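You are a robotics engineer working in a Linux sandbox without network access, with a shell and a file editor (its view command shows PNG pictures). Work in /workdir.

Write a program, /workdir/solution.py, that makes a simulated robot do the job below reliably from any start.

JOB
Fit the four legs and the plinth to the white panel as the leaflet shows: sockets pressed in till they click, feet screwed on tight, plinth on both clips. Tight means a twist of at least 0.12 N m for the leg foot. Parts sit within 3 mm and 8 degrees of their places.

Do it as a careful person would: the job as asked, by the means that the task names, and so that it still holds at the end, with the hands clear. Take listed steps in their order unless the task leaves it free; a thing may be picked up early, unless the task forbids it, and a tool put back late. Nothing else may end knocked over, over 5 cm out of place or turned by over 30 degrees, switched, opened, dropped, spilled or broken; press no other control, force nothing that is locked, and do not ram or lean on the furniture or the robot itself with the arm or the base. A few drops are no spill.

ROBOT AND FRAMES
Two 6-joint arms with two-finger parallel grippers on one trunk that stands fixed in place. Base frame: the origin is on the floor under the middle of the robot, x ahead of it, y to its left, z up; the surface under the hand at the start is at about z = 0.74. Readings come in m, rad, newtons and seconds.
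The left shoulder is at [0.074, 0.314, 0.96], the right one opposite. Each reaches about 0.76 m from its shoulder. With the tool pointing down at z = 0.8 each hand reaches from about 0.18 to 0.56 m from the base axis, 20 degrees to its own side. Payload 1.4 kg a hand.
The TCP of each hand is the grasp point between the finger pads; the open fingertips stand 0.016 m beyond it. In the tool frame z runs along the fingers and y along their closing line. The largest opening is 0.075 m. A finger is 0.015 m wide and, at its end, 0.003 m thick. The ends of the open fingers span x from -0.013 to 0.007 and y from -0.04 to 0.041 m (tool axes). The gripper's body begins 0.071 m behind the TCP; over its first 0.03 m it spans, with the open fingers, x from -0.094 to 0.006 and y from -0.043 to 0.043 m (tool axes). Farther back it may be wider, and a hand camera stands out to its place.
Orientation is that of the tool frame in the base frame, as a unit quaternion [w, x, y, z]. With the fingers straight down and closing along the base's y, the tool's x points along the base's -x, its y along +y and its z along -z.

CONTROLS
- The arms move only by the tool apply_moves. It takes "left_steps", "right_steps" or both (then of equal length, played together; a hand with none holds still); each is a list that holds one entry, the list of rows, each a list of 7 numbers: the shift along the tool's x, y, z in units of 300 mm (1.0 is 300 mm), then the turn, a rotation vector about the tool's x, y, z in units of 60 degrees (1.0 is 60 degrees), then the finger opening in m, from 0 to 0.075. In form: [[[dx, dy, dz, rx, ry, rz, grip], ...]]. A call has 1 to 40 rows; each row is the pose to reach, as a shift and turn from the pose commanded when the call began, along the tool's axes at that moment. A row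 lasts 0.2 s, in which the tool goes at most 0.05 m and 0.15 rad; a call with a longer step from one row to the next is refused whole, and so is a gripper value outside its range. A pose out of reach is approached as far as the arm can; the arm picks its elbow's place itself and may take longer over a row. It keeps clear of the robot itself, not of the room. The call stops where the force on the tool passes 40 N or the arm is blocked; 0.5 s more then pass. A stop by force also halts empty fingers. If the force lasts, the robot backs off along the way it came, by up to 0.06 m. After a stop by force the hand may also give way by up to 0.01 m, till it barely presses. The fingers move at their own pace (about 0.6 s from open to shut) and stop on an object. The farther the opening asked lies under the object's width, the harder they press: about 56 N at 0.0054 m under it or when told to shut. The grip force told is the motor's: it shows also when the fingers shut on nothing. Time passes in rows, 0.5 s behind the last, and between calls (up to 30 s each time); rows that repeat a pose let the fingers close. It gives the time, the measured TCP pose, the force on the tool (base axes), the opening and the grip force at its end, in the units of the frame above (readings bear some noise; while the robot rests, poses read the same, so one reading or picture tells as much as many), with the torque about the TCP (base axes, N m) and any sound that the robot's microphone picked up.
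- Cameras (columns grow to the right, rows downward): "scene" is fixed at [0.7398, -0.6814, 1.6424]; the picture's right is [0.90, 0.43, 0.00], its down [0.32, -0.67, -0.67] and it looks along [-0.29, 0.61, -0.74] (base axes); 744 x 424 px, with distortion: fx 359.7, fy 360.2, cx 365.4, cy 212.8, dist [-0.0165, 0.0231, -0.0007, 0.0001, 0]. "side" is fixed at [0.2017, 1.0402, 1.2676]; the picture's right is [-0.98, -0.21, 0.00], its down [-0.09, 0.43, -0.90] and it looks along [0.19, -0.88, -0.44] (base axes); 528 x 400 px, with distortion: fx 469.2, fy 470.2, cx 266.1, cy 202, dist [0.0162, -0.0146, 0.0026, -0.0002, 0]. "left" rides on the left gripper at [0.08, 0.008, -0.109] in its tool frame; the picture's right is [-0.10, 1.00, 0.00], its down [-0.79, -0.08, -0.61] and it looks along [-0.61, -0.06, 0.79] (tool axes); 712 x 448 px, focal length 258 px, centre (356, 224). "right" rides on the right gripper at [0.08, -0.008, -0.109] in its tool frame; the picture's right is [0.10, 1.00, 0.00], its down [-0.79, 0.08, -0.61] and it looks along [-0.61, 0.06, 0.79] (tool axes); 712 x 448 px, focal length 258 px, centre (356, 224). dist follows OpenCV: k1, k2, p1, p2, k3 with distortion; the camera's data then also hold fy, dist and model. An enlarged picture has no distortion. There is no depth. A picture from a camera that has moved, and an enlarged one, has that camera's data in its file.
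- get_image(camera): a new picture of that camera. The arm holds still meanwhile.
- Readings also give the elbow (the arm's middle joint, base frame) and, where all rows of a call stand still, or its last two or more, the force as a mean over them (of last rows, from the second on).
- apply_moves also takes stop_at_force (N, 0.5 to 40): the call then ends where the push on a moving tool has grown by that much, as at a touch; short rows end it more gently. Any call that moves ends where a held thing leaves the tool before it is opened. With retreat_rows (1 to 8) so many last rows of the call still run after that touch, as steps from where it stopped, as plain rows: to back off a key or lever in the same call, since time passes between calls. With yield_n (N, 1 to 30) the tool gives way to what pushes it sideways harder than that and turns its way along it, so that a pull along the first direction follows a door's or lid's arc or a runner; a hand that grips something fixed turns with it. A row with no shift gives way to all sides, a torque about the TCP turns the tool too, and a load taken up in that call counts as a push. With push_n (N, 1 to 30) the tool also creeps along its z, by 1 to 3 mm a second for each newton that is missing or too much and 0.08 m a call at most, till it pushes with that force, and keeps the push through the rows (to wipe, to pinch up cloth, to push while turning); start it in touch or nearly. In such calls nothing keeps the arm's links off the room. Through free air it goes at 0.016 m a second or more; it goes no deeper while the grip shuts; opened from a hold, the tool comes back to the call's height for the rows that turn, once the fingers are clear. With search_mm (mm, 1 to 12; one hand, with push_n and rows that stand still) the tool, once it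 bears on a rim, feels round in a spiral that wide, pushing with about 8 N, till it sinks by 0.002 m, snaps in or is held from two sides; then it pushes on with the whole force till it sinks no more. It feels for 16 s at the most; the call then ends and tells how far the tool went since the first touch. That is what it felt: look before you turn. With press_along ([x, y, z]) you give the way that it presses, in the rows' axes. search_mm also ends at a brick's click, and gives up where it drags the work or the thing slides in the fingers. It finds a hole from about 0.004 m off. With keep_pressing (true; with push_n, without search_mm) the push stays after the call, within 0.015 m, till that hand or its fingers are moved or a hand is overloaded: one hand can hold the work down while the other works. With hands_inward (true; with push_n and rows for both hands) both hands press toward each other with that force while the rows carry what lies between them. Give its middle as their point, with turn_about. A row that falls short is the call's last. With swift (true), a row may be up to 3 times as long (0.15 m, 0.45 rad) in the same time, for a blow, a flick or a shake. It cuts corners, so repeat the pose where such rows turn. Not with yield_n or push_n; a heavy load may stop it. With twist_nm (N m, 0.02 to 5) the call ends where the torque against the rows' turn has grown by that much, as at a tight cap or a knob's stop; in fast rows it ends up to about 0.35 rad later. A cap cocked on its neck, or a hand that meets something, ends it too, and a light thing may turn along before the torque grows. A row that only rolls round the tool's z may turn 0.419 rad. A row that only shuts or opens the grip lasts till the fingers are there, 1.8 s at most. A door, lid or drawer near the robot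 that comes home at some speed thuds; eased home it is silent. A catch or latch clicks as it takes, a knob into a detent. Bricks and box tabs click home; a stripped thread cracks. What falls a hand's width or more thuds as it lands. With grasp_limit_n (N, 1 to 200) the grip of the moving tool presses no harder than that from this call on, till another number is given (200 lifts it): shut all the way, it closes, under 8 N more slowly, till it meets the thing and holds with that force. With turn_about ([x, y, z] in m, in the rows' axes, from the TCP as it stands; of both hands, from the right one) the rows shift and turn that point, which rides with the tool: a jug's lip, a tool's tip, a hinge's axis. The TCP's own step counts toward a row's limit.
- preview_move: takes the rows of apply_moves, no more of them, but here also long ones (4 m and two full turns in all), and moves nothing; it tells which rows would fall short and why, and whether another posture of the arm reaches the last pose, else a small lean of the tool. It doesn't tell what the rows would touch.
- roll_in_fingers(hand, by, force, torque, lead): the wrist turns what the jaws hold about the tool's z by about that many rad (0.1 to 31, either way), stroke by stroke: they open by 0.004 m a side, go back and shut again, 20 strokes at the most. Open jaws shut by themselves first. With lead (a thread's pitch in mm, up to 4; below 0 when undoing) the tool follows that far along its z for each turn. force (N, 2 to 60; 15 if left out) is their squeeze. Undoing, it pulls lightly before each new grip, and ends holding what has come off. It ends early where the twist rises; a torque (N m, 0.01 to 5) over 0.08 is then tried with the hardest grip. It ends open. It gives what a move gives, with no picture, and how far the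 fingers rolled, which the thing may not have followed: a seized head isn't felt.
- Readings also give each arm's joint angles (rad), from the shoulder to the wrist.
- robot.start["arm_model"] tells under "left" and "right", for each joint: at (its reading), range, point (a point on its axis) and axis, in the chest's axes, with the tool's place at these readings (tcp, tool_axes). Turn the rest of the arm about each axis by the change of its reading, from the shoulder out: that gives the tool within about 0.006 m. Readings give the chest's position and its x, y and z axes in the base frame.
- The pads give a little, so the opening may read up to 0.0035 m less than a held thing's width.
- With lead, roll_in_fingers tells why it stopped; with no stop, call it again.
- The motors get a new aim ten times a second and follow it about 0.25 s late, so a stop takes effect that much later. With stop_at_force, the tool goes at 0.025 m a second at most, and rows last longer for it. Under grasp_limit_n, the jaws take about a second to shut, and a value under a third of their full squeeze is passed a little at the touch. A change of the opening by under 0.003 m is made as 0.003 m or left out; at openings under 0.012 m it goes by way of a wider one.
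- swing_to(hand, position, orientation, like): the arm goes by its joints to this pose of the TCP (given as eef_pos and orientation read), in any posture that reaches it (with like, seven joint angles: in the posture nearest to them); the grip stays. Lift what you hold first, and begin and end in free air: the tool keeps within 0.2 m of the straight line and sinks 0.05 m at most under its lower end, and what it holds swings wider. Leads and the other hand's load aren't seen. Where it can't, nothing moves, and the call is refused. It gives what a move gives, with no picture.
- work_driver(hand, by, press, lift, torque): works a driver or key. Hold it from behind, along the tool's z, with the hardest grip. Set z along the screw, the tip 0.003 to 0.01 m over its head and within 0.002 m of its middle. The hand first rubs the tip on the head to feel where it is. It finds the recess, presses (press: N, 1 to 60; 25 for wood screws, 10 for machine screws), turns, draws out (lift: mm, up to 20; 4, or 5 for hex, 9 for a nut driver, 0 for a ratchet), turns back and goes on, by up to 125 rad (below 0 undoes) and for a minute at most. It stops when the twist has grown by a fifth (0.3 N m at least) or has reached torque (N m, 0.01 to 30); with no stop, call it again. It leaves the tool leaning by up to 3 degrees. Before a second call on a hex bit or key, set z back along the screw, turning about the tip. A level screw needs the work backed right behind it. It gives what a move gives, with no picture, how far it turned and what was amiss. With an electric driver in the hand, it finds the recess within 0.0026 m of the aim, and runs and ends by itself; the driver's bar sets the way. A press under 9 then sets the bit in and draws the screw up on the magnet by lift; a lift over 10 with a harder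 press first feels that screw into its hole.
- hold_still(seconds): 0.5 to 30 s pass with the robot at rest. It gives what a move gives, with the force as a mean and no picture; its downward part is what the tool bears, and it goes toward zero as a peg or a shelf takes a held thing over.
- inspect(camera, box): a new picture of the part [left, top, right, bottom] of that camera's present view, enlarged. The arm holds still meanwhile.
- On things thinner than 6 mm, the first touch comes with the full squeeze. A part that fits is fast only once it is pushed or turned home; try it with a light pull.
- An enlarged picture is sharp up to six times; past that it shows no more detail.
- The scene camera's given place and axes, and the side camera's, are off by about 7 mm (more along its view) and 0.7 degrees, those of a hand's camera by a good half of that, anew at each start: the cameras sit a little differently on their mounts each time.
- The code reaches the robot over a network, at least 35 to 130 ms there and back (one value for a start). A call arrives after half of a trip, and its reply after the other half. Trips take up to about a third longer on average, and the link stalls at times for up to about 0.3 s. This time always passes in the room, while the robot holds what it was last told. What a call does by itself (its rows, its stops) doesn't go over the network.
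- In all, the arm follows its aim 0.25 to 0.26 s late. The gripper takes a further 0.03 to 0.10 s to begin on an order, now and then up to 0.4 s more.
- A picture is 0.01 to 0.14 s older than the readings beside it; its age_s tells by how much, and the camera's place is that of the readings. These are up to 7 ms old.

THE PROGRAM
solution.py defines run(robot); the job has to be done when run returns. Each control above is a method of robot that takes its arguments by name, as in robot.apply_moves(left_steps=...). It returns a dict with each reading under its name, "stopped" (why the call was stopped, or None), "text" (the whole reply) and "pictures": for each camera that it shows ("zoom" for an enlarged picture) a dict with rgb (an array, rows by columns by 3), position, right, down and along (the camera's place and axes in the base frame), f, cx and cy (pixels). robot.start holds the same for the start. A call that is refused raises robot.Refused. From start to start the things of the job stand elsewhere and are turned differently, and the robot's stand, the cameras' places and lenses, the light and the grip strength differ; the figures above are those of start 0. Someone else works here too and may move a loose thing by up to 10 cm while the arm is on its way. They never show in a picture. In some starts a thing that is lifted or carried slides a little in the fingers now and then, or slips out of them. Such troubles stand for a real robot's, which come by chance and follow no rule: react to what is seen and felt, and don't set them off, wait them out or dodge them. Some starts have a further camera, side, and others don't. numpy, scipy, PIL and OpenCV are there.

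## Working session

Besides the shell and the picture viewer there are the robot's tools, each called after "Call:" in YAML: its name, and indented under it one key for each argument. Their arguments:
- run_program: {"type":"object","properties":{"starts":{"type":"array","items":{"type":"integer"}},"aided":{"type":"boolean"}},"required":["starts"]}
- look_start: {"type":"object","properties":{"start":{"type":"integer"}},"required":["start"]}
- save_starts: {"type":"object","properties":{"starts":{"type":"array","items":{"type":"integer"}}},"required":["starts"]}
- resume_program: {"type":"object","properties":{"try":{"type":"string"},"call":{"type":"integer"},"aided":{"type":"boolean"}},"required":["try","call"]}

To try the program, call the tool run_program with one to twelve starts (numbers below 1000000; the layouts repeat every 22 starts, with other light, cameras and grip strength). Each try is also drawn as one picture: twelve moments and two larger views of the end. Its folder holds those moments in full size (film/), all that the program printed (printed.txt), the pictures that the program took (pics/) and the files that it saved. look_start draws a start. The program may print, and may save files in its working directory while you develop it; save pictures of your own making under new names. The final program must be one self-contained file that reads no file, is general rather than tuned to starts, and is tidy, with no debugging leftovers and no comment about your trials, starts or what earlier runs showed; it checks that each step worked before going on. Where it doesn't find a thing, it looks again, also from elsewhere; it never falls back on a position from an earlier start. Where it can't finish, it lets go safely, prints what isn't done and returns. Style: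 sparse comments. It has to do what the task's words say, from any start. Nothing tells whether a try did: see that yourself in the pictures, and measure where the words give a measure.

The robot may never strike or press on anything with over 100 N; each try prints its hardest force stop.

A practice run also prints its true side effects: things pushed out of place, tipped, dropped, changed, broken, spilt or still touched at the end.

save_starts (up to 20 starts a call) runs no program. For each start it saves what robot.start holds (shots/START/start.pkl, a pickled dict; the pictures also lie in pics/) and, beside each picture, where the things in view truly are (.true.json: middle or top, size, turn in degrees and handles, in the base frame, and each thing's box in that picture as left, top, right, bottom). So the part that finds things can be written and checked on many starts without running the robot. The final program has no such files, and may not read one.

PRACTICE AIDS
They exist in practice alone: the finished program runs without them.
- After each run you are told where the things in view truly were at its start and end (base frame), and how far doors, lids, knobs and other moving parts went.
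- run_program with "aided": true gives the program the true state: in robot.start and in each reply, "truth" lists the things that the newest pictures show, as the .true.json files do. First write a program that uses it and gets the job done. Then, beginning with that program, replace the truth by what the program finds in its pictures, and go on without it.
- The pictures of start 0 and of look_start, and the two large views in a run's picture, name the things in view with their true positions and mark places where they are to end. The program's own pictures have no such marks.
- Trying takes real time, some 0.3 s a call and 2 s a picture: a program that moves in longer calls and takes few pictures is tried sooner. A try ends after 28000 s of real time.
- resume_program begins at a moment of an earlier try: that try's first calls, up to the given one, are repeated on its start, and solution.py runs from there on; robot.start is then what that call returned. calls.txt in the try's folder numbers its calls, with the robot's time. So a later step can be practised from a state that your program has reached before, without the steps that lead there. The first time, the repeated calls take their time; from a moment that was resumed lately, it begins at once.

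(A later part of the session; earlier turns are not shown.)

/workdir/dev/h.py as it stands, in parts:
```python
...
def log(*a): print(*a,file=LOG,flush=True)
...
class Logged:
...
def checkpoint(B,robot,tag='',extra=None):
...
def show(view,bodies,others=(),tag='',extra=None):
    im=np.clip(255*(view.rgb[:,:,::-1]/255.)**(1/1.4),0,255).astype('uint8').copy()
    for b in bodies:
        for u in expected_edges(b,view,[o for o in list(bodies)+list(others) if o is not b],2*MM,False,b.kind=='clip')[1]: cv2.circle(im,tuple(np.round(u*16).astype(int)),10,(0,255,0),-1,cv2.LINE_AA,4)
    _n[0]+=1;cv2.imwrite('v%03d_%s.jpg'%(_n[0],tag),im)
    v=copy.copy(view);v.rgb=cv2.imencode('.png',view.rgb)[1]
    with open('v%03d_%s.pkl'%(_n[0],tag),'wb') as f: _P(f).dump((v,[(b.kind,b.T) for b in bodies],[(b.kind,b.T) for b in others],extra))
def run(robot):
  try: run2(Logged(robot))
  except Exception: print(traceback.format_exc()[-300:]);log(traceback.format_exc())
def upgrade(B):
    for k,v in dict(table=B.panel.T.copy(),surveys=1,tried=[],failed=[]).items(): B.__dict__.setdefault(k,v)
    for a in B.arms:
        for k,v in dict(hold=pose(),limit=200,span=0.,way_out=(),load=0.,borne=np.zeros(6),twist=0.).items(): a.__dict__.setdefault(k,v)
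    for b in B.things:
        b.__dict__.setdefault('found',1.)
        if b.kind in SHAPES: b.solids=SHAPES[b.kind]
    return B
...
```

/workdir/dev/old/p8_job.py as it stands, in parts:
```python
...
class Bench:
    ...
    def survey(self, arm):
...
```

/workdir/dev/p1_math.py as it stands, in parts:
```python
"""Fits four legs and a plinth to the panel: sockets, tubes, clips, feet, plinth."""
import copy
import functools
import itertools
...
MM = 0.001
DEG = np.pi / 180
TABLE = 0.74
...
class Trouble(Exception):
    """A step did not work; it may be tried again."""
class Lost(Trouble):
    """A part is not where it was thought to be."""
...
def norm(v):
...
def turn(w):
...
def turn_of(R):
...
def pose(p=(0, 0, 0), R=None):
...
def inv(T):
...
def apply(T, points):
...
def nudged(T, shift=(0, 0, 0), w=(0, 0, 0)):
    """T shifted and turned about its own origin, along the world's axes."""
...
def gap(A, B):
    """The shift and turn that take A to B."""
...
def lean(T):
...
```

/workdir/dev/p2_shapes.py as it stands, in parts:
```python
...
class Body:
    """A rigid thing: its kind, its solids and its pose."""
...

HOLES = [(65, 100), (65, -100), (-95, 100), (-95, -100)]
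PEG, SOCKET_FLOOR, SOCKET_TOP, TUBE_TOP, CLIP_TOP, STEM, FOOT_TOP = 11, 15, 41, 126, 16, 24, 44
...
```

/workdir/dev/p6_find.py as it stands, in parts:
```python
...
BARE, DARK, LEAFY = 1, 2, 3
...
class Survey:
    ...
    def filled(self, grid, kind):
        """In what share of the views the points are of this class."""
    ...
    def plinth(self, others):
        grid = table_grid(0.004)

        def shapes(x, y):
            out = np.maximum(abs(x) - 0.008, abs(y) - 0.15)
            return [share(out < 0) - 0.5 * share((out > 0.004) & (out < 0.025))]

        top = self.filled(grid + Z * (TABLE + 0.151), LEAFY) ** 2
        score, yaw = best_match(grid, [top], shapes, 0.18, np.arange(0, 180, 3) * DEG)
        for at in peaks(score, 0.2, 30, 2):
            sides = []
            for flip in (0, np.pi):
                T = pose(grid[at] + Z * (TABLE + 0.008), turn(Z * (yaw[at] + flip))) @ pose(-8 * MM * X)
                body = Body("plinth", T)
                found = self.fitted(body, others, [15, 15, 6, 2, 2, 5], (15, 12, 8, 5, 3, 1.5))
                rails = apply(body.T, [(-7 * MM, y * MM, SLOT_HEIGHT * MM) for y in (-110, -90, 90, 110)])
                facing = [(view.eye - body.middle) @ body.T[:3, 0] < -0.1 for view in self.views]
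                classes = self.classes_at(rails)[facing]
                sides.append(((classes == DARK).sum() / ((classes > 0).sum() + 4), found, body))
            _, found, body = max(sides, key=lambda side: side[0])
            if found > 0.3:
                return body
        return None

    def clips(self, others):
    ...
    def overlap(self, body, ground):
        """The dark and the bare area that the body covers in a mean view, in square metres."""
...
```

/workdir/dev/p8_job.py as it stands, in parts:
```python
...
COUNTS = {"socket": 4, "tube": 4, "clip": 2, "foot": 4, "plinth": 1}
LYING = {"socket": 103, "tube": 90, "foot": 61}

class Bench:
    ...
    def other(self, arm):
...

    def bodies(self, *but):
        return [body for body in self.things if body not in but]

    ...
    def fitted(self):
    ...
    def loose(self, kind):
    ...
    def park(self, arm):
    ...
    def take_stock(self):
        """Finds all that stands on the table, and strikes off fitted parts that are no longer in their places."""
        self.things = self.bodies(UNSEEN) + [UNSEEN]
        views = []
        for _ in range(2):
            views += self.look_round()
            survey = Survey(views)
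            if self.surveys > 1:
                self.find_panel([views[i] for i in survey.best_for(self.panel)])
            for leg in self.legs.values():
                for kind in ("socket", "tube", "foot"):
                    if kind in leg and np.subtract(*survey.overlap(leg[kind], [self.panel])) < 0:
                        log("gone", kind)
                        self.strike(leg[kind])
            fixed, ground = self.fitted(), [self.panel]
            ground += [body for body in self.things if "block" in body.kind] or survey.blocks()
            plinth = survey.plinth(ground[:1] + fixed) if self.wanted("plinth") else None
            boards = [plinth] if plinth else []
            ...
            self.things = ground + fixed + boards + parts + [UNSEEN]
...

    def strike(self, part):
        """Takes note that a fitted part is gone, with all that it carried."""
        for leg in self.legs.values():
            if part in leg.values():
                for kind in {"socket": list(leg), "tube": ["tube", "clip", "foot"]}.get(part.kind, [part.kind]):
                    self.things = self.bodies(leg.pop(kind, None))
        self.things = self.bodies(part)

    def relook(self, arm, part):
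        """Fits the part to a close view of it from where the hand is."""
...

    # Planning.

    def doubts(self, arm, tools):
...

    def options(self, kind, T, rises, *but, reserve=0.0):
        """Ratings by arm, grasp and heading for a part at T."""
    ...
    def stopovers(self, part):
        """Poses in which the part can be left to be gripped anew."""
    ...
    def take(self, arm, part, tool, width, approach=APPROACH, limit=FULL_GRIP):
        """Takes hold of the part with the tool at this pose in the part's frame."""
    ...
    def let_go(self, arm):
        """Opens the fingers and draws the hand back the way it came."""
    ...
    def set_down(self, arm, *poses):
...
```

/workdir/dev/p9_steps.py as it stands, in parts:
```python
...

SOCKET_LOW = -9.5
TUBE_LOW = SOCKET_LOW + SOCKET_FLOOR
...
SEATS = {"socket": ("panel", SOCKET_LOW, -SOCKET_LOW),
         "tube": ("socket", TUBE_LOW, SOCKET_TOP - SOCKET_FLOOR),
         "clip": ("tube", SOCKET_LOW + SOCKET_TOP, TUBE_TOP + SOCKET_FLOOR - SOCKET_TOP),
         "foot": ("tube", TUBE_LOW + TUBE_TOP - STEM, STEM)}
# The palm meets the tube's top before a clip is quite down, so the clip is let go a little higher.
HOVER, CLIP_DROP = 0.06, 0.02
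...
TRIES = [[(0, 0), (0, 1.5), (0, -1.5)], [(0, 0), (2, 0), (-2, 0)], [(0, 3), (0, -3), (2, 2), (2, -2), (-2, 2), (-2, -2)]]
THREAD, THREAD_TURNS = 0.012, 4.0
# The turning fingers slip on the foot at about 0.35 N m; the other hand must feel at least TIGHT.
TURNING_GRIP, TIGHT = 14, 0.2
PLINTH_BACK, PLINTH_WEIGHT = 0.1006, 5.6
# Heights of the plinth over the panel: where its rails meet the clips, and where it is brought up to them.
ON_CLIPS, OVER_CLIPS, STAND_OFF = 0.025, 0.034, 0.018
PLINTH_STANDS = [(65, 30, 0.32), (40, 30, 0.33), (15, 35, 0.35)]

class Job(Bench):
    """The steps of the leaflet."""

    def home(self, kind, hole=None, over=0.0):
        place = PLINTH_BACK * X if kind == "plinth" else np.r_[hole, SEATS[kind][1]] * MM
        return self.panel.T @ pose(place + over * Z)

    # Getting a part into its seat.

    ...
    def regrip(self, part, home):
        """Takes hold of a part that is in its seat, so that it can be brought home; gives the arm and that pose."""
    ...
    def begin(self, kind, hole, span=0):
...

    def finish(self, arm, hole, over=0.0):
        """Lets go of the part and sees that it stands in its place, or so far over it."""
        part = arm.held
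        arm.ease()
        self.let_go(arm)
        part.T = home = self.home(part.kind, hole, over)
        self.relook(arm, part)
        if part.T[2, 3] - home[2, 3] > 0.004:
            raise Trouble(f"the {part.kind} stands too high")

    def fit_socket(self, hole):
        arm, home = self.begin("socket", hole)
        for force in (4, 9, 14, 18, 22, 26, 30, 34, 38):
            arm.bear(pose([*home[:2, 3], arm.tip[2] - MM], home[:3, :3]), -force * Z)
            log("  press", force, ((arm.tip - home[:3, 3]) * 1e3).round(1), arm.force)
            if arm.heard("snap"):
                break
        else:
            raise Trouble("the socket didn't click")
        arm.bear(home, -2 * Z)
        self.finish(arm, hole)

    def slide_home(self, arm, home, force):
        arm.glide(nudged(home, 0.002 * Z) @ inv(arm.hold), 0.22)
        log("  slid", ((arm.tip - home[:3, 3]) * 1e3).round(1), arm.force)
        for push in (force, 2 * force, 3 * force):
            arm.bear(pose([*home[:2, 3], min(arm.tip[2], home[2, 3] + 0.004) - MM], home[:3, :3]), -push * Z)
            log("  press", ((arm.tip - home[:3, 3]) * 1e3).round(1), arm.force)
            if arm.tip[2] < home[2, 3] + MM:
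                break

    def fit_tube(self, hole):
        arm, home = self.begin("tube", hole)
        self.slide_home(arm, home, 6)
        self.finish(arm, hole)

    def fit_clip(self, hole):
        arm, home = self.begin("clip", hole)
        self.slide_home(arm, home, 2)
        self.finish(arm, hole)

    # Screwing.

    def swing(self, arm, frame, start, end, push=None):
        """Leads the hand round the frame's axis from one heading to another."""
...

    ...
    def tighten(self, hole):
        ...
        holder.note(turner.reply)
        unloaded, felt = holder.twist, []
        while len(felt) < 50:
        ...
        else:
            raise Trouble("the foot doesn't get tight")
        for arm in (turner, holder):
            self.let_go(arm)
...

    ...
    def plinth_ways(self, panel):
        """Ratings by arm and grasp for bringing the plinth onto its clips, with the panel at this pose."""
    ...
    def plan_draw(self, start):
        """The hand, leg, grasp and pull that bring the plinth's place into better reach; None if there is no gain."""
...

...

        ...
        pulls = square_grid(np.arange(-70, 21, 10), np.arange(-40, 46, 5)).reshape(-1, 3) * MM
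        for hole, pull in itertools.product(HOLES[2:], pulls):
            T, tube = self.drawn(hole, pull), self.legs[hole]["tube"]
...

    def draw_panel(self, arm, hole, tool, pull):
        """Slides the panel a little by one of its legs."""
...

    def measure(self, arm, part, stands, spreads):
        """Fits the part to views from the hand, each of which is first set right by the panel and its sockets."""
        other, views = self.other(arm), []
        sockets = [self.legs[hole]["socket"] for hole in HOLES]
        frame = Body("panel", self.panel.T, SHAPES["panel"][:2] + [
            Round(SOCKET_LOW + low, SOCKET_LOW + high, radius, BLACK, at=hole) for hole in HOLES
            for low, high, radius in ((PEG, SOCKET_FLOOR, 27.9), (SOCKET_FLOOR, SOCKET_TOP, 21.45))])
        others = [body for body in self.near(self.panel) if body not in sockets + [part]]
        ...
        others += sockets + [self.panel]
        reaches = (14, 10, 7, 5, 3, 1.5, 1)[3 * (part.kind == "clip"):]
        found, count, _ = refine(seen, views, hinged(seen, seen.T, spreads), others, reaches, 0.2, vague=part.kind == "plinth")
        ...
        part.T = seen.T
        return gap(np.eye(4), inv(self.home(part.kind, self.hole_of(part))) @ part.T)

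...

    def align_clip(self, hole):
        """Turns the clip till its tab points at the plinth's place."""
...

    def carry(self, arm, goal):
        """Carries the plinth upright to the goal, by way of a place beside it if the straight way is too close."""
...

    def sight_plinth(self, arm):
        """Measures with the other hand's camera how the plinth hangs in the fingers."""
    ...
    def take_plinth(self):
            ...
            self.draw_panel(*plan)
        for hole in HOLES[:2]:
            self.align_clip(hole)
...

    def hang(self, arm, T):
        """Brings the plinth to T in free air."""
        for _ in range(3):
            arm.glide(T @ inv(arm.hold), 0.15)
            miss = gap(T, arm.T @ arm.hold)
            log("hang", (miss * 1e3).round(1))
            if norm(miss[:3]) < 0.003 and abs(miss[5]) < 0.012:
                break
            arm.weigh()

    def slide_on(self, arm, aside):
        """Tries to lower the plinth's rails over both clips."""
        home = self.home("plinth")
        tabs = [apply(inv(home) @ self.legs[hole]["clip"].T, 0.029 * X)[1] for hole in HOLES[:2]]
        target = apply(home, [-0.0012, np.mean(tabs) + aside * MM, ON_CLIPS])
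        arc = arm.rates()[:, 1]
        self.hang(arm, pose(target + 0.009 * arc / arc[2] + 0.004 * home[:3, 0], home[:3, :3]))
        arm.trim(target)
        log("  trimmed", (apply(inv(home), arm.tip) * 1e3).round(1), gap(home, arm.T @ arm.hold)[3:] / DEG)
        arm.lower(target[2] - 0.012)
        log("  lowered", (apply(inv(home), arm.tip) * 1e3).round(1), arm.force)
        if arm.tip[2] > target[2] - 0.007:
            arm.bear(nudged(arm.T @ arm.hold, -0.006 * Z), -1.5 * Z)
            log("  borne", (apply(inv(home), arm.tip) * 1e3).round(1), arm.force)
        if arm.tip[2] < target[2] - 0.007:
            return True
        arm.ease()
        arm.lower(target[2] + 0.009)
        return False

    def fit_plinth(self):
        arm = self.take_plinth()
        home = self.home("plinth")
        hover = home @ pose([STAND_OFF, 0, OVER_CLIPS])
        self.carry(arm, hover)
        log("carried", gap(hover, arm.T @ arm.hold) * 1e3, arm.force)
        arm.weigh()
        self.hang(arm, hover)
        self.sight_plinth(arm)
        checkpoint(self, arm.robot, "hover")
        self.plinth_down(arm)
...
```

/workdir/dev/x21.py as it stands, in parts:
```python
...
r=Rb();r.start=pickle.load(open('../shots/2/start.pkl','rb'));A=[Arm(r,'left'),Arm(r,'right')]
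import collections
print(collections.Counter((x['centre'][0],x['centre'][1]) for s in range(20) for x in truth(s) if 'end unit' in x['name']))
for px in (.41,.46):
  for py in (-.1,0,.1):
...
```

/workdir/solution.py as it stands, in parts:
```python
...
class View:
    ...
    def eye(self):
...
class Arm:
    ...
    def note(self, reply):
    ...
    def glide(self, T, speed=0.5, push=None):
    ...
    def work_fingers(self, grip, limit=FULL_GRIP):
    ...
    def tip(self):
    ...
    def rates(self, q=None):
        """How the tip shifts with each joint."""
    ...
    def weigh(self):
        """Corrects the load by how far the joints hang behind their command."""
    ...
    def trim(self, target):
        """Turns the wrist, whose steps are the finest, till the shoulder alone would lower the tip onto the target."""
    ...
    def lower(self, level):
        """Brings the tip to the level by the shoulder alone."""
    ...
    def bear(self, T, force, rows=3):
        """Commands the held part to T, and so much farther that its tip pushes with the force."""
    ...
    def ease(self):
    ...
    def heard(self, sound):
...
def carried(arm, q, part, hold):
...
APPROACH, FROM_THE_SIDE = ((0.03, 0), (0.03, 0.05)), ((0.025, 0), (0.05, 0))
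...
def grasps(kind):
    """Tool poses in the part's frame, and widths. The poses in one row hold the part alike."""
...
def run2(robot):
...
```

```bash
cd /workdir/runs/044_start3; grep -v '^hold\|drawn' log.txt | cut -c1-220 | head -130
```

```text
draw -inf -> 2.26 ('left', (-95, -100), array([-0.04,  0.02,  0.  ]), array([-0.0278,  0.007 ,  0.    ,  0.    ,  0.    , -0.1295]))
relook tube 0.81 158 [ 0.1 -0.6  0.2 -8.8 -3.1 -0. ]
grasp miss [-0.8  0.8 -2.8  4.6  4.9 -2.4] width 0.0329 0.034
panel 0.99 682 [ 1.5  0.  -0.  -0.   0.2 12. ]
draw 2.19 -> 2.59 None
  anchor 0.85 770 [-0.2  0.5 -0.1 -1.  -4.  -1.5]
  anchor 0.86 996 [-0.1  0.4 -0.2 -2.4 -1.3 -0.8]
measure clip 0.82 206 [ 0.  -0.4 -0.6  0.5  8.7 14. ]
clip off [ 0.0501 -0.3508 -0.6138] [-0.0309  0.4984  0.3272]
  anchor 0.77 699 [-0.3  0.6 -0.1  1.6 -3.5  2.7]
  anchor 0.80 920 [ 0.6  0.2 -0.2 -1.3  3.   0. ]
measure clip 0.82 182 [ 0.6  0.2 -0.6  3.1 13.8 33.4]
clip off [ 0.5734  0.2193 -0.6358] [0.0972 0.8073 3.269 ]
relook clip 0.73 76 [ 1.1 -0.7 -0.4 -1.6 -4.9  0.3]
grasp miss [ 1.3  0.8 -0.  -1.4  0.1  2.2] width 0.0407 0.042
relook clip 0.71 76 [ 2.  -0.6 -0.1  2.3  3.4 -1.6]
  anchor 0.77 711 [ 0.1 -0.5 -0.8  2.4 -2.4  2.4]
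  anchor 0.79 933 [ 0.4  0.  -0.4 -1.5  3.5  0.2]
measure clip 0.82 189 [ 0.7 -0.5 -0.6  4.4 14.7 -6.6]
clip off [ 0.7897 -0.3797 -0.5855] [ 0.1529  0.866  -0.4662]
plinth grasp right 6 [  -inf 3.0702 2.8338 2.7049 2.6128 2.4833 2.3361   -inf   -inf   -inf   -inf   -inf   -inf   -inf] [ -inf  -inf  -inf  -inf  -inf  -inf 1.826  -inf  -inf  -inf  -inf  -inf  -inf  -inf]
relook plinth 1.00 102 [  1.3  -0.5   0.3   5.6 -10.9  -0.9]
grasp miss [ 0.4  1.2 -0.9 -3.5  3.4  3.2] width 0.0159 0.016
lifted [  3.133   -0.6219   4.3641  -0.1935 -20.4187  -1.3095] [-0.3 -1.5 -9.1]
weigh 4.88 [ 1.3  1.5  1.1 17.8 -4.6  3.6] [-1. -1. -1.  1.  1. -1.] [ -0.   -5.3  -5.5 -22.9  -0.8  -0.3]
lifted [-0.5375 -0.8265 -1.203  -0.6916  0.3236 -2.7338] [-0.1  0.2 -8.9]
weigh 4.73 [ 1.4 -1.  -4.5  5.1 -3.2  3.6] [-1. -1. -1.  1.  1. -1.] [ -0.   -5.2  -5.5 -22.3  -0.8  -0.2]
carry 0.009874185150089148
carried [-0.5973 -3.6082 -8.9638 -9.5693 11.2249 -9.5534] [-1.  -0.6 -5.2]
weigh 5.74 [  2.3 -34.9   7.3 -14.8  -8.   -7.5] [ 1.  1. -1.  1.  1.  1.] [  0.   -7.5  -4.8 -13.3   9.6  -0.4]
hang [ 2.6 -1.4 -0.9 -1.4 -3.8 -6.2]
weigh 5.64 [ 2.2 -0.2 -3.4  7.3  4.8  0.4] [ 1. -1. -1.  1.  1.  1.] [  0.   -7.6  -4.9 -13.7   9.4  -0.2]
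hang [ 2.6 -1.3 -0.4 -1.4 -3.8 -6.2]
  anchor 0.91 707 [ 0.7  0.9 -0.3 -5.4  0.2 -4.4]
  anchor 0.91 651 [ 0.3  1.2  0.9 -2.2  0.3 -1.4]
  anchor 0.90 643 [ 0.5  1.2 -0.6 -3.5 -5.5 -2.8]
measure plinth 0.87 895 [-1.8 -4.8  0.7  1.1 -0.9  4.3]
plinth off [19.4642 -5.9678 34.2089] [ 0.0163 -0.2669 -0.1076]
   T  plinth clip [0.517, 0.199, 0.796] y-96 t0 | plinth clip [0.496, 0.0, 0.796] y-97 t0 | plinth board [0.557, 0.09, 0.865] y-97 t0 | end unit floor [0.434, 0.108, 0.749] y-96 t0
== checkpoint 541 hover
hang [ 3.4  1.5 -1.3  5.1 -7.2  4.8]
weigh 5.42 [  1.7 -11.9  12.3   4.4  -5.4  -5.4] [ 1. -1.  1. -1. -1. -1.] [  0.   -7.5  -4.9 -13.8   9.   -0.2]
hang [-0.2  0.2 -2.5  1.2  7.  -0.3]
trim [-4.4323  0.0268] 6.490009643827954
trim [-1.2883  0.6927] 5.0978215883291655
trim [ 0.5109 -0.7238] 5.9783295000606085
trim [ 0.3165 -0.3286] 5.988750541582433
  trimmed [-0.1  0.9 31. ] [0.1763 1.0312 0.3416]
  lowered [-3.6 -1.1 16.5] [ 6.6  2.8 -1.9]
  anchor 0.87 478 [ 0.2  0.8 -0.8 -8.1 -2.1  2.4]
  anchor 0.84 353 [-0.7  0.2 -0.5 -5.9 -1.7  2.2]
  anchor 0.84 348 [-0.3  0.9 -0.9 -2.6 -1.4  0.2]
measure plinth 0.80 615 [ 1.1 -0.9 -0.7 -3.1  8.6 -8.5]
plinth off [-2.4335 -1.8652 15.8394] [-0.9535  2.7189 -0.1094]
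   T  plinth clip [0.516, 0.2, 0.796] y-97 t0 | plinth clip [0.493, 0.001, 0.796] y-97 t0 | plinth board [0.539, 0.096, 0.845] y-96 t3 | end unit floor [0.434, 0.108, 0.749] y-96 t0
  hanging [3.1 0.7 3.1] [ 5.6  2.8 -5.9]
trim [-2.2186  0.1483] 3.109792244242904
trim [-0.0183  1.1441] 1.7350449502825382
trim [-1.3612  0.7503] 2.3506362135167214
trim [-1.0659  0.5228] 2.5756676283615887
trim [-1.0354  0.5673] 2.5684589787562384
trim [ 0.0768 -0.4103] 3.1607038918984864
  down [0.9 3.4 3. ] [ 3.5  2.5 -1.6]
  anchor 0.88 492 [ 0.3  1.1 -0.5 -7.8  1.4 -0.6]
  anchor 0.84 381 [-0.   0.5 -0.7 -8.1  2.   0.1]
  anchor 0.83 385 [-0.2  0.7 -1.1 -3.2  2.1  1.6]
measure plinth 0.90 647 [-0.4  0.3  1.2  0.9 -7.4  3.5]
plinth off [0.3823 3.7356 4.1733] [ 0.9144 -0.7532  0.7941]
   T  plinth clip [0.516, 0.2, 0.796] y-92 t0 | plinth clip [0.496, 0.001, 0.796] y-92 t0 | plinth board [0.538, 0.1, 0.833] y-96 t1 | end unit floor [0.434, 0.108, 0.749] y-96 t0
  anchor 0.89 491 [ 0.6  0.6 -0.8 -7.1  2.   0.3]
  anchor 0.88 401 [-0.2  0.7 -0.5 -6.2  1.8  1.8]
  anchor 0.85 411 [-0.1  0.6 -1.  -2.   1.7  2.5]
measure plinth 0.91 772 [ 0.2  2.1  1.7  3.5 -1.9  1.8]
plinth off [-0.1137  1.3884  0.9812] [ 0.4149 -0.4573  0.5026]
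   T  plinth clip [0.516, 0.2, 0.796] y-93 t0 | plinth clip [0.495, 0.001, 0.796] y-92 t0 | plinth board [0.538, 0.098, 0.83] y-96 t0 | end unit floor [0.434, 0.108, 0.749] y-96 t0
```

```bash
cd /workdir/dev; cp p8_job.py old/p8_b.py; cp p9_steps.py old/p9_b.py; python3 - <<'E'
s=open('p1_math.py').read()
s=s.replace("import copy\n","import collections\nimport copy\n")
open('p1_math.py','w').write(s)
s=open('p2_shapes.py').read()
s=s.replace("HOLES = [(65, 100), (65, -100), (-95, 100), (-95, -100)]","HOLES = [(65, -100), (65, 100), (-95, -100), (-95, 100)]\nFAR, NEAR = HOLES[:2], HOLES[2:]")
open('p2_shapes.py','w').write(s)
s=open('p6_find.py').read()
s=s.replace("self.filled(grid + Z * (TABLE + 0.151), LEAFY)","self.filled(grid + Z * (TABLE + 0.143), LEAFY)")
open('p6_find.py','w').write(s)

s=open('p9_steps.py').read()
# constants and home move to the bench
a=s.index("SOCKET_LOW = -9.5");b=s.index("# The palm meets")
seats=s[a:b];s=s[:a]+s[b:]
s=s.replace("THREAD, THREAD_TURNS = 0.012, 4.0\n","THREAD_TURNS = 4.0\n").replace("PLINTH_BACK, PLINTH_WEIGHT = 0.1006, 5.6\n","PLINTH_WEIGHT = 5.2\n")
a=s.index("    def home(self");b=s.index("    # Getting a part into its seat.")
home=s[a:b];s=s[:a]+s[b:]
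a=s.index("    def measure(self");b=s.index("    def align_clip(")
measure=s[a:b];s=s[:a]+s[b:]
s=s.replace("HOLES[:2]","FAR").replace("HOLES[2:]","NEAR")

a=s.index("    def finish(self");b=s.index("    def slide_home(")
s=s[:a]+'''    def finish(self, arm, hole, over=0.0):
        """Lets go of the part and sees that it stands in its place, or so far over it."""
        part = arm.held
        arm.ease()
        self.let_go(arm)
        part.T = home = self.home(part.kind, hole, over)
        try:
            self.relook(arm, part)
        except Lost:
            self.measure(arm, part, SIDE_STANDS, [3, 3, 6, 2, 2, 5])
        if part.T[2, 3] - home[2, 3] > 0.004:
            raise Trouble(f"the {part.kind} stands too high")

    def holds_fast(self, arm):
        """Tries the held part with a light pull."""
        arm.ease()
        T = arm.T @ arm.hold
        arm.bear(nudged(T, 0.004 * Z), 2.5 * Z)
        log("  pull", (arm.tip - T[:3, 3]) * 1e3)
        return arm.tip[2] < T[2, 3] + 0.004

    def fit_socket(self, hole):
        arm, home = self.begin("socket", hole)
        for force in (4, 9, 14, 18, 22, 26, 30, 34, 38):
            arm.bear(pose([*home[:2, 3], arm.tip[2] - MM], home[:3, :3]), -force * Z)
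            log("  press", force, ((arm.tip - home[:3, 3]) * 1e3).round(1), arm.force)
            if arm.heard("snap"):
                break
        else:
            if arm.tip[2] > home[2, 3] + 0.002 or not self.holds_fast(arm):
                arm.bear(home, -2 * Z)
                raise Trouble("the socket didn't click")
        arm.bear(home, -2 * Z)
        self.finish(arm, hole)

'''+s[b:]
s=s.replace('''        self.slide_home(arm, home, 2)
        self.finish(arm, hole)
''','''        self.slide_home(arm, home, 2)
        self.finish(arm, hole)
        self.align_clip(hole)
''')
a=s.index("    def align_clip(");b=s.index("    def carry(")
s=s[:a]+s[b:]
s=s.replace('''    # Screwing.
''','''    def sight_clip(self, arm, hole):
        """How far the clip's tab is turned away from the plinth's place."""
        clip = self.legs[hole]["clip"]
        clip.T = pose(self.home("clip", hole)[:3, 3], turn(Z * turn_of(clip.T)[2]))
        self.measure(arm, clip, SIDE_STANDS, [1, 1, 1.5, 1, 1, 15])
        log("clip off", gap(self.home("clip", hole), clip.T)[5] / DEG)
        return abs(gap(self.home("clip", hole), clip.T)[5])

    def align_clip(self, hole):
        clip, looker = self.legs[hole]["clip"], self.arms[hole[1] < 0]
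        for allowed in (2, 2, 2.5, 6):
            self.park(self.other(looker))
            off = self.sight_clip(looker, hole)
            if off < allowed * DEG or off < 6 * DEG and not np.isfinite(self.options("clip", clip.T, (), clip).max()):
                return
            arm, home = self.regrip(clip, self.home("clip", hole))
            arm.glide(nudged(home, 0.002 * Z) @ inv(arm.hold), 0.2)
            self.finish(arm, hole)
        raise Trouble("the clip doesn't point at the plinth's place")

    # Screwing.
''')
s=s.replace("PLINTH_STANDS = [","SIDE_STANDS = [(55, 20, 0.24), (80, 20, 0.24)]\nPLINTH_STANDS = [")
a=s.index("        unloaded, felt = holder.twist, []");b=s.index("        for arm in (turner, holder):")
s=s[:a]+'''        unloaded, felt, grip = holder.twist, [], TURNING_GRIP
        while len(felt) < 50:
            self.swing(turner, frame, middle + 20, middle - 20)
            holder.note(turner.reply)
            felt.append(min(unloaded - holder.twist, turner.twist))
            log("  twist %.2f %.2f" % (unloaded - holder.twist, turner.twist), grip, turner.reply[turner.side + "_finger_force"], ((turner.tip - frame[:3, 3]) * 1e3).round(1))
            if len(felt) > 1 and min(felt[-2:]) > TIGHT:
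                break
            if len(felt) > 1 and TIGHT / 3 < felt[-1] < TIGHT:
                grip = min(grip + 2, 2 * TURNING_GRIP)
            turner.work_fingers(0.067, grip)
            self.swing(turner, frame, middle - 20, middle + 20)
            turner.work_fingers(0.0, grip)
        else:
            raise Trouble("the foot doesn't get tight")
'''+s[b:]
s=s.replace("the other hand must feel at least TIGHT.","both hands must feel at least TIGHT.")

a=s.index("    def sight_plinth(")
s=s[:a]+'''    def hang(self, arm, T):
        """Brings the plinth to T in free air."""
        for _ in range(3):
            arm.glide(T @ inv(arm.hold), 0.15)
            miss = gap(T, arm.T @ arm.hold)
            log("hang", (miss * 1e3).round(1))
            if norm(miss[:3]) < 0.003 and abs(miss[5]) < 0.012:
                break
            arm.weigh()

    def sight_plinth(self, arm, plinth):
        """Measures the plinth with the other hand's camera; gives how far it is off its place, in the panel's axes."""
        if arm.held:
            plinth.T = arm.T @ arm.hold
        self.measure(self.other(arm), plinth, PLINTH_STANDS, [6, 6, 5, 3, 2, 2])
        arm.hold = inv(arm.T) @ plinth.T
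        log("plinth off", self.plinth_off(plinth.T)[:3] * 1e3, self.plinth_off(plinth.T)[3:] / DEG)
        return self.plinth_off(plinth.T)

    def plinth_off(self, T):
        return gap(pose(), inv(self.home("plinth")) @ T)

    def on_clips(self, T):
        return (abs(self.plinth_off(T)[[0, 1, 2, 5]]) < [0.0045, 0.009, ON_CLIPS - 0.007, 2.5 * DEG]).all()

    def plinth_starts(self):
        """The plinth, and the ratings by arm and grasp for lifting it."""
        if not self.loose("plinth"):
            raise Lost("the plinth is not to be seen")
        plinth = self.loose("plinth")[0]
        return plinth, self.options("plinth", plinth.T, (0.06,), plinth)[..., 0]

    def make_room(self):
        """Draws the panel nearer if the plinth's place is out of reach, and sees that the clips still stand right."""
        for _ in range(3):
            plan = self.plan_draw(self.plinth_starts()[1])
            if plan is None:
                break
            self.draw_panel(*plan)
        for hole in FAR:
            self.align_clip(hole)

    def take_plinth(self):
        (plinth, start), end = self.plinth_starts(), self.plinth_ways(self.panel.T)
        if norm(self.plinth_off(plinth.T)[:3]) < 0.03:
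            start = end
        rating = np.minimum(start, end) + 0.1 * (start + end)
        if not np.isfinite(rating.max()):
            raise Trouble("the plinth can't be brought to its place")
        side, k = np.unravel_index(rating.argmax(), rating.shape)
        arm, (tools, widths) = self.arms[side], grasps("plinth")
        log("plinth grasp", arm.side, k, start[side, k], end[side, k])
        self.park(self.other(arm))
        self.take(arm, plinth, tools[k, 0], widths[k], FROM_THE_SIDE if start is end else APPROACH)
        arm.load, arm.way_out = PLINTH_WEIGHT, FROM_THE_SIDE
        return arm

    def slide_on(self, arm, aside):
        """Tries to lower the plinth's rails over both clips."""
        home = self.home("plinth")
        tabs = [apply(inv(home) @ self.legs[hole]["clip"].T, 0.029 * X)[1] for hole in FAR]
        target, arc = apply(home, [-0.001, np.mean(tabs) + aside * MM, ON_CLIPS]), arm.rates()[:, 1]
        self.hang(arm, pose(target + 0.009 * arc / arc[2] + 0.003 * home[:3, 0], home[:3, :3]))
        arm.trim(target)
        log("  trimmed", (apply(inv(home), arm.tip) * 1e3).round(1), gap(home, arm.T @ arm.hold)[3:] / DEG)
        arm.lower(target[2] - 0.012)
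        log("  lowered", (apply(inv(home), arm.tip) * 1e3).round(1), arm.force)
        if arm.tip[2] > target[2] - 0.007:
            arm.bear(nudged(arm.T @ arm.hold, -0.006 * Z), -1.5 * Z)
            log("  borne", (apply(inv(home), arm.tip) * 1e3).round(1), arm.force)
        if arm.tip[2] < target[2] - 0.007:
            self.sight_plinth(arm, arm.held)
            if self.on_clips(arm.held.T):
                return True
        arm.ease()
        arm.lower(target[2] + 0.009)
        return False

    def engage(self, arm):
        """Lifts the plinth and brings it down on the clips."""
        T, hover = arm.T, self.home("plinth") @ pose([STAND_OFF, 0, OVER_CLIPS])
        level = max(arm.tip[2] + 0.03, TABLE + 0.065) - arm.tip[2]
        for rise in (0.75 * level, level):
            arm.glide(nudged(T, rise * Z), 0.15)
            arm.weigh()
        self.carry(arm, hover)
        arm.weigh()
        for again, offsets in enumerate(((0, 1.8, -1.8), (0, -1, 1), (0, 3, -3))):
            self.hang(arm, hover)
            if again:
                for hole in FAR:
                    self.sight_clip(self.other(arm), hole)
            self.sight_plinth(arm, arm.held)
            checkpoint(self, arm.robot, "hover")
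            if any(self.slide_on(arm, aside) for aside in offsets):
                return
        raise Trouble("the plinth doesn't go onto the clips")

    def stand(self, arm, T):
        """Sets the held plinth down at T and edges it into place."""
        arm.glide(nudged(T, 0.004 * Z) @ inv(arm.hold), 0.1)
        push = -2.0 * Z
        for _ in range(8):
            arm.bear(T, push)
            miss = (T[:3, 3] - arm.tip) * [1, 1, 0]
            log("  stand", (apply(inv(T), arm.tip) * 1e3).round(1), push)
            if norm(miss) < 0.9 * MM:
                break
            push = push + np.clip(200 * miss, -0.6, 0.6)
        arm.load = 0.0
        arm.ease()
        log("  stood", (apply(inv(T), arm.tip) * 1e3).round(1))

    def fit_plinth(self, _=None):
        plinth = self.plinth_starts()[0]
        if norm(self.plinth_off(plinth.T)[:3]) > 0.03:
            self.make_room()
            checkpoint(self, self.arms[0].robot, "drawn")
        for allowed in (1.9, 2.2, 2.6):
            arm = self.take_plinth()
            if not self.on_clips(self.sight_at_rest(arm)):
                self.engage(arm)
            self.stand(arm, self.home("plinth"))
            self.let_go(arm)
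            off = self.sight_plinth(arm, plinth)
            if norm(off[:2]) + max(off[2] - 0.002, 0) < allowed * MM and abs(off[3:]).max() < 3 * DEG:
                return
        raise Trouble("the plinth doesn't stand in its place")

    def sight_at_rest(self, arm):
        """The pose of the plinth just taken, measured if it stands near its place."""
        if norm(self.plinth_off(arm.held.T)[:3]) < 0.03:
            self.sight_plinth(arm, arm.held)
        return arm.held.T

    # The whole job.

    def open_steps(self):
        """The steps still to do, in the leaflet's order; one whose part has gone is open again."""
        steps = [(name, hole) for name, _, holes in STEPS for hole in holes]
        self.done -= {(name, hole) for name, kind, holes in STEPS for hole in holes if hole and kind not in self.legs[hole]}
        return [step for step in steps if step not in self.done]

    def free(self, arm):
        """Empties the hand without dropping anything."""
        part = arm.held
        if part and part.kind == "plinth":
            self.stand(arm, self.plinth_refuge(arm.T @ arm.hold))
        elif part and not part.fitted:
            part.T = arm.T @ arm.hold
            return self.set_down(arm, *self.stopovers(part))
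        elif part:
            arm.ease()
        self.let_go(arm)

    def plinth_refuge(self, T):
        """Where the plinth, now held at T, can be stood: on its clips, in front of them, or where it came from."""
        if self.on_clips(T):
            return self.home("plinth")
        if norm(self.plinth_off(T)[:2]) < 0.04:
            return self.home("plinth") @ pose(0.014 * X)
        return next(body.T for body in self.things if body.kind == "rest")

    def withdraw(self):
        for arm in self.arms:
            self.free(arm)
        for arm in self.arms:
            self.park(arm)

    def give_up(self, arm):
        """Lowers whatever the hand still holds till it rests on something, and lets go."""
        while arm.held and not arm.held.fitted and arm.tip[2] > TABLE:
            level = arm.tip[2]
            arm.glide(nudged(arm.T, -0.015 * Z), 0.2)
            if arm.tip[2] > level - 0.006:
                break
        self.let_go(arm)
        self.park(arm)


STEPS = [("fit_socket", "socket", HOLES), ("fit_tube", "tube", HOLES), ("fit_clip", "clip", FAR),
         ("fit_foot", "foot", HOLES), ("tighten", "foot", HOLES), ("fit_plinth", "plinth", [None])]
FAULTS = (Trouble, ArithmeticError, ValueError, LookupError, cv2.error)


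def describe(name, hole):
    place = f" ({'far' if hole in FAR else 'near'} {'left' if hole[1] > 0 else 'right'} leg)" if hole else ""
    return name.replace("_", " ") + place


def work(job, unsure=True):
    failures = collections.Counter()
    while steps := job.open_steps():
        name, hole = step = steps[0]
        try:
            if unsure:
                job.withdraw()
                job.take_stock()
                unsure = False
                checkpoint(job, job.arms[0].robot, "stock")
                continue
            log("#####", name, hole, "t%.0f" % job.arms[0].reply["clock"], "t%.0f" % job.arms[1].reply["clock"])
            job.tried = []
            getattr(job, name)(hole)
            job.done.add(step)
            checkpoint(job, job.arms[0].robot, name)
        except FAULTS as fault:
            print(f"{describe(*step)}: {fault}")
            log("!!!!!", traceback.format_exc()[-900:] if not isinstance(fault, Trouble) else fault)
            job.failed += job.tried
            job.tried, unsure = [], True
            failures[step] += 1
            if failures[step] > MOST_FAILURES:
                break
    for clear in (job.withdraw, *(functools.partial(job.give_up, arm) for arm in job.arms)):
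        try:
            clear()
        except FAULTS as fault:
            print(f"clearing the hands: {fault}")
    left = [describe(*step) for step in job.open_steps()]
    print("Not done: " + ", ".join(left) if left else "All steps are done.")


MOST_FAILURES = 6


def run(robot):
    work(Job(robot))
'''
s=s.replace('''    """The steps of the leaflet."""
''','''    """The steps of the leaflet."""

    def __init__(self, robot):
        super().__init__(robot)
        self.done = set()
''')
open('p9_steps.py','w').write(s)

t=open('p8_job.py').read()
t=t.replace('''LYING = {''',seats+"THREAD, PLINTH_BACK = 0.012, 0.1006\nLYING = {")
t=t.replace("    def bodies(self, *but):\n",home+"    def bodies(self, *but):\n")
measure=measure[:measure.index("        return gap(np.eye(4)")]+"\n"
t=t.replace("    # Planning.\n",measure+"    # Planning.\n")
t=t.replace('sockets = [self.legs[hole]["socket"] for hole in HOLES]','holes = [hole for hole in HOLES if self.legs[hole].get("socket", part) is not part]\n        sockets = [self.legs[hole]["socket"] for hole in holes]').replace("BLACK, at=hole) for hole in HOLES\n","BLACK, at=hole) for hole in holes\n")
t=t.replace('''[3 * (part.kind == "clip"):]''','''[3 * (part.kind != "plinth"):]''')
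a=t.index("            for leg in self.legs.values():\n                for kind in (\"socket\"");b=t.index("            fixed, ground = self.fitted(), [self.panel]")
t=t[:a]+"                self.check_legs(survey)\n"+t[b:]
t=t.replace('''    def strike(self, part):
        """Takes note that a fitted part is gone, with all that it carried."""
        for leg in self.legs.values():
            if part in leg.values():
                for kind in {"socket": list(leg), "tube": ["tube", "clip", "foot"]}.get(part.kind, [part.kind]):
                    self.things = self.bodies(leg.pop(kind, None))
        self.things = self.bodies(part)
''','''    def seated(self, survey, kind, hole):
        """A part of this kind that the survey shows in its seat; None if there is none."""
        others = [body for body in self.fitted() if body is not self.legs[hole].get(kind)] + [self.panel]
        for over, heading in itertools.product((0, THREAD) if kind == "foot" else (0,), range(0, 360, 360 - 340 * (kind == "clip"))):
            home = self.home(kind, hole, over)
            part = Body(kind, home @ pose(R=turn(Z * heading * DEG)))
            found = survey.fitted(part, others, [3, 3, 3, 3, 3, 10], (5, 3, 1.5))
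            log("seated", kind, hole, heading, "%.2f" % found) if found > 0.3 or kind != "clip" else 0
            if found > 0.55 and norm(gap(home, part.T)[:3]) < 0.005 and lean(part.T) < 7 * DEG:
                return part
        return None

    def check_legs(self, survey):
        """Strikes off the fitted parts that are gone, and takes over those that have dropped into their seats."""
        for (hole, leg), (kind, (under, _, _)) in itertools.product(self.legs.items(), SEATS.items()):
            possible = (under == "panel" or under in leg) and (kind != "clip" or hole in FAR)
            if kind not in leg:
                if part := possible and self.seated(survey, kind, hole):
                    leg[kind], part.fitted = part, True
                    self.things.append(part)
            elif not possible or kind != "clip" and np.subtract(*survey.overlap(leg[kind], [self.panel])) < 0:
                log("gone", kind, hole)
                self.things.remove(leg.pop(kind))
''')
t=t.replace('"""Finds all that stands on the table, and strikes off fitted parts that are no longer in their places."""','"""Finds all that stands on the table."""')
open('p8_job.py','w').write(t)

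s=open('h.py').read()
s=s.replace('''def run(robot):
  try: run2(Logged(robot))''','''def run2(robot): work(Job(robot))
def run(robot):
  try: run2(Logged(robot))''')
s=s.replace("surveys=1,","surveys=1,done=set(),")
s=s.replace("    cv2.imwrite","    cv2.imwrite")
open('h.py','w').write(s)
E
sed -n '/def take_stock/,/def seated/p' p8_job.py; cd ..; python3 dev/build.py h.py; python3 -m pyflakes solution.py 2>/dev/null | head; df -h /workdir | tail -1; du -sh runs; du -sh runs/039_start3; free -m
```

```text
    def take_stock(self):
        """Finds all that stands on the table."""
        self.things = self.bodies(UNSEEN) + [UNSEEN]
        views = []
        for _ in range(2):
            views += self.look_round()
            survey = Survey(views)
            if self.surveys > 1:
                self.find_panel([views[i] for i in survey.best_for(self.panel)])
                self.check_legs(survey)
            fixed, ground = self.fitted(), [self.panel]
            ground += [body for body in self.things if "block" in body.kind] or survey.blocks()
            plinth = survey.plinth(ground[:1] + fixed) if self.wanted("plinth") else None
            boards = [plinth] if plinth else []
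            boards += [body for body in self.things if body.kind == "rest"] or [Body("rest", body.T) for body in boards]
            parts = [part for part in survey.parts(ground, fixed + boards[:bool(plinth)]) if self.on_table(part)]
            self.things = ground + fixed + boards + parts + [UNSEEN]
            log("stock", [(p.kind, round(float(p.found), 2), p.middle.round(3).tolist(), round(lean(p.T) / DEG)) for p in parts], plinth and plinth.middle)
            if all(len(self.loose(kind)) == self.wanted(kind) for kind in COUNTS):
                break
        self.things.remove(UNSEEN)

    def seated(self, survey, kind, hole):
2302 lines
/dev/vda        252G  3.4G   78G   5% /
1.8G	runs
55M	runs/039_start3
               total        used        free      shared  buff/cache   available
Mem:            3987         283        3785          13          84        3703
Swap:              0           0           0
```

```bash
cd /workdir && ls && wc -l solution.py dev/p*.py && cat dev/h.py && cat dev/build.py && nproc && free -m && ls runs | tail -5
```

```text
dev
pics
runs
shots
solution.py
start0
  2302 solution.py
   172 dev/p1_math.py
   163 dev/p2_shapes.py
   174 dev/p3_vision.py
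   280 dev/p4_arm.py
   103 dev/p5_room.py
   274 dev/p6_find.py
    69 dev/p7_grasp.py
   390 dev/p8_job.py
   615 dev/p9_steps.py
  4542 total
import pickle,time,sys,traceback
np.set_printoptions(precision=4,suppress=True,linewidth=190)
LOG=open('log.txt','w')
def log(*a): print(*a,file=LOG,flush=True)
KNOWN=('clock','left_','right_','chest','left joints','right joints')
class Logged:
    def __init__(s,r): s.r=r;s.start=r.start;s.Refused=r.Refused;s.n=0;s.truth=r.start.get('truth')
    def __getattr__(s,name):
        def f(**kw):
            s.n+=1
            try: rep=getattr(s.r,name)(**kw)
            except s.r.Refused as e: log('  #%d'%s.n,name,'REFUSED',e);raise
            if 'truth' in rep: s.truth=rep['truth']
            if 'clock' in rep:
                extra=[l for l in rep['text'].split('\n') if l and not l.startswith(KNOWN) and not l.startswith('truth')]
                opt={k:v for k,v in kw.items() if not k.endswith('_steps') and k not in('position','orientation')}
                if extra or opt: log('  #%d'%s.n,'t%.0f'%rep['clock'],name,opt or '',' | '.join(extra))
            return rep
        return f
class _P(pickle.Pickler):
    def persistent_id(s,o):
        if isinstance(o,Logged): return ('robot',)
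        if isinstance(o,type) and globals().get(o.__name__) is o and o.__name__ in ('Arm','Bench','Job','Body','Round','Block','View','Part','Grasp'): return ('class',o.__name__)
        if o is UNSEEN: return ('class','UNSEEN')
class _U(pickle.Unpickler):
    def persistent_load(s,i): return s.robot if i[0]=='robot' else globals()[i[1]]
def checkpoint(B,robot,tag='',extra=None):
    with open('state_%d.pkl'%robot.n,'wb') as f: _P(f).dump((B,extra))
    log('== checkpoint',robot.n,tag)
def restore(robot,run,n):
    with open('/workdir/runs/%s/state_%d.pkl'%(run,n),'rb') as f:
        u=_U(f);u.robot=robot;robot.n=n;return u.load()
def packed(v): return dict(rgb=v.rgb,f=v.f,cx=v.centre[0]+PIXEL_ORIGIN,cy=v.centre[1]+PIXEL_ORIGIN,T=v.T,hidden=[(b.T) for b in v.hidden],width=v.width)
_n=[0]
def show(view,bodies,others=(),tag='',extra=None):
    im=np.clip(255*(view.rgb[:,:,::-1]/255.)**(1/1.4),0,255).astype('uint8').copy()
    for b in bodies:
        for u in expected_edges(b,view,[o for o in list(bodies)+list(others) if o is not b],2*MM,False,b.kind=='clip')[1]: cv2.circle(im,tuple(np.round(u*16).astype(int)),10,(0,255,0),-1,cv2.LINE_AA,4)
    _n[0]+=1;cv2.imwrite('v%03d_%s.jpg'%(_n[0],tag),im)
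    v=copy.copy(view);v.rgb=cv2.imencode('.png',view.rgb)[1]
    with open('v%03d_%s.pkl'%(_n[0],tag),'wb') as f: _P(f).dump((v,[(b.kind,b.T) for b in bodies],[(b.kind,b.T) for b in others],extra))
def run2(robot): work(Job(robot))
def run(robot):
  try: run2(Logged(robot))
  except Exception: print(traceback.format_exc()[-300:]);log(traceback.format_exc())
def upgrade(B):
    for k,v in dict(table=B.panel.T.copy(),surveys=1,done=set(),tried=[],failed=[]).items(): B.__dict__.setdefault(k,v)
    for a in B.arms:
        for k,v in dict(hold=pose(),limit=200,span=0.,way_out=(),load=0.,borne=np.zeros(6),twist=0.).items(): a.__dict__.setdefault(k,v)
    for b in B.things:
        b.__dict__.setdefault('found',1.)
        if b.kind in SHAPES: b.solids=SHAPES[b.kind]
    return B
def truths(robot,at=None,tag='',names=None):
    if robot.truth is None: return
    robot.get_image(camera='scene')
    log('   T',tag,' | '.join('%s %s y%.0f t%.0f'%(t['name'],t['centre'],t['yaw'],t['tilt']) for t in robot.truth if (names and t['name'] in names) or at is not None and np.hypot(t['centre'][0]-at[0],t['centre'][1]-at[1])<0.03))
def load_view(path):
    with open(path,'rb') as f: v,b,o,extra=_U(f).load()
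    v.rgb=cv2.imdecode(v.rgb,1);return v,[Body(*x) for x in b],[Body(*x) for x in o],extra
"""python3 dev/build.py [experiment.py]: concatenates the parts into solution.py"""
import glob,sys
parts=sorted(glob.glob('/workdir/dev/p[0-9]*.py'))
src=''.join(open(f).read() for f in parts)
for extra in sys.argv[1:]: src+='\n\n'+open('/workdir/dev/'+extra).read()
compile(src,'solution.py','exec')
open('/workdir/solution.py','w').write(src);print(len(src.splitlines()),'lines')
2
               total        used        free      shared  buff/cache   available
Mem:            3987         281        3787          13          84        3706
Swap:              0           0           0
040_start3
041_start3
042_start3
043_start3
044_start3
```

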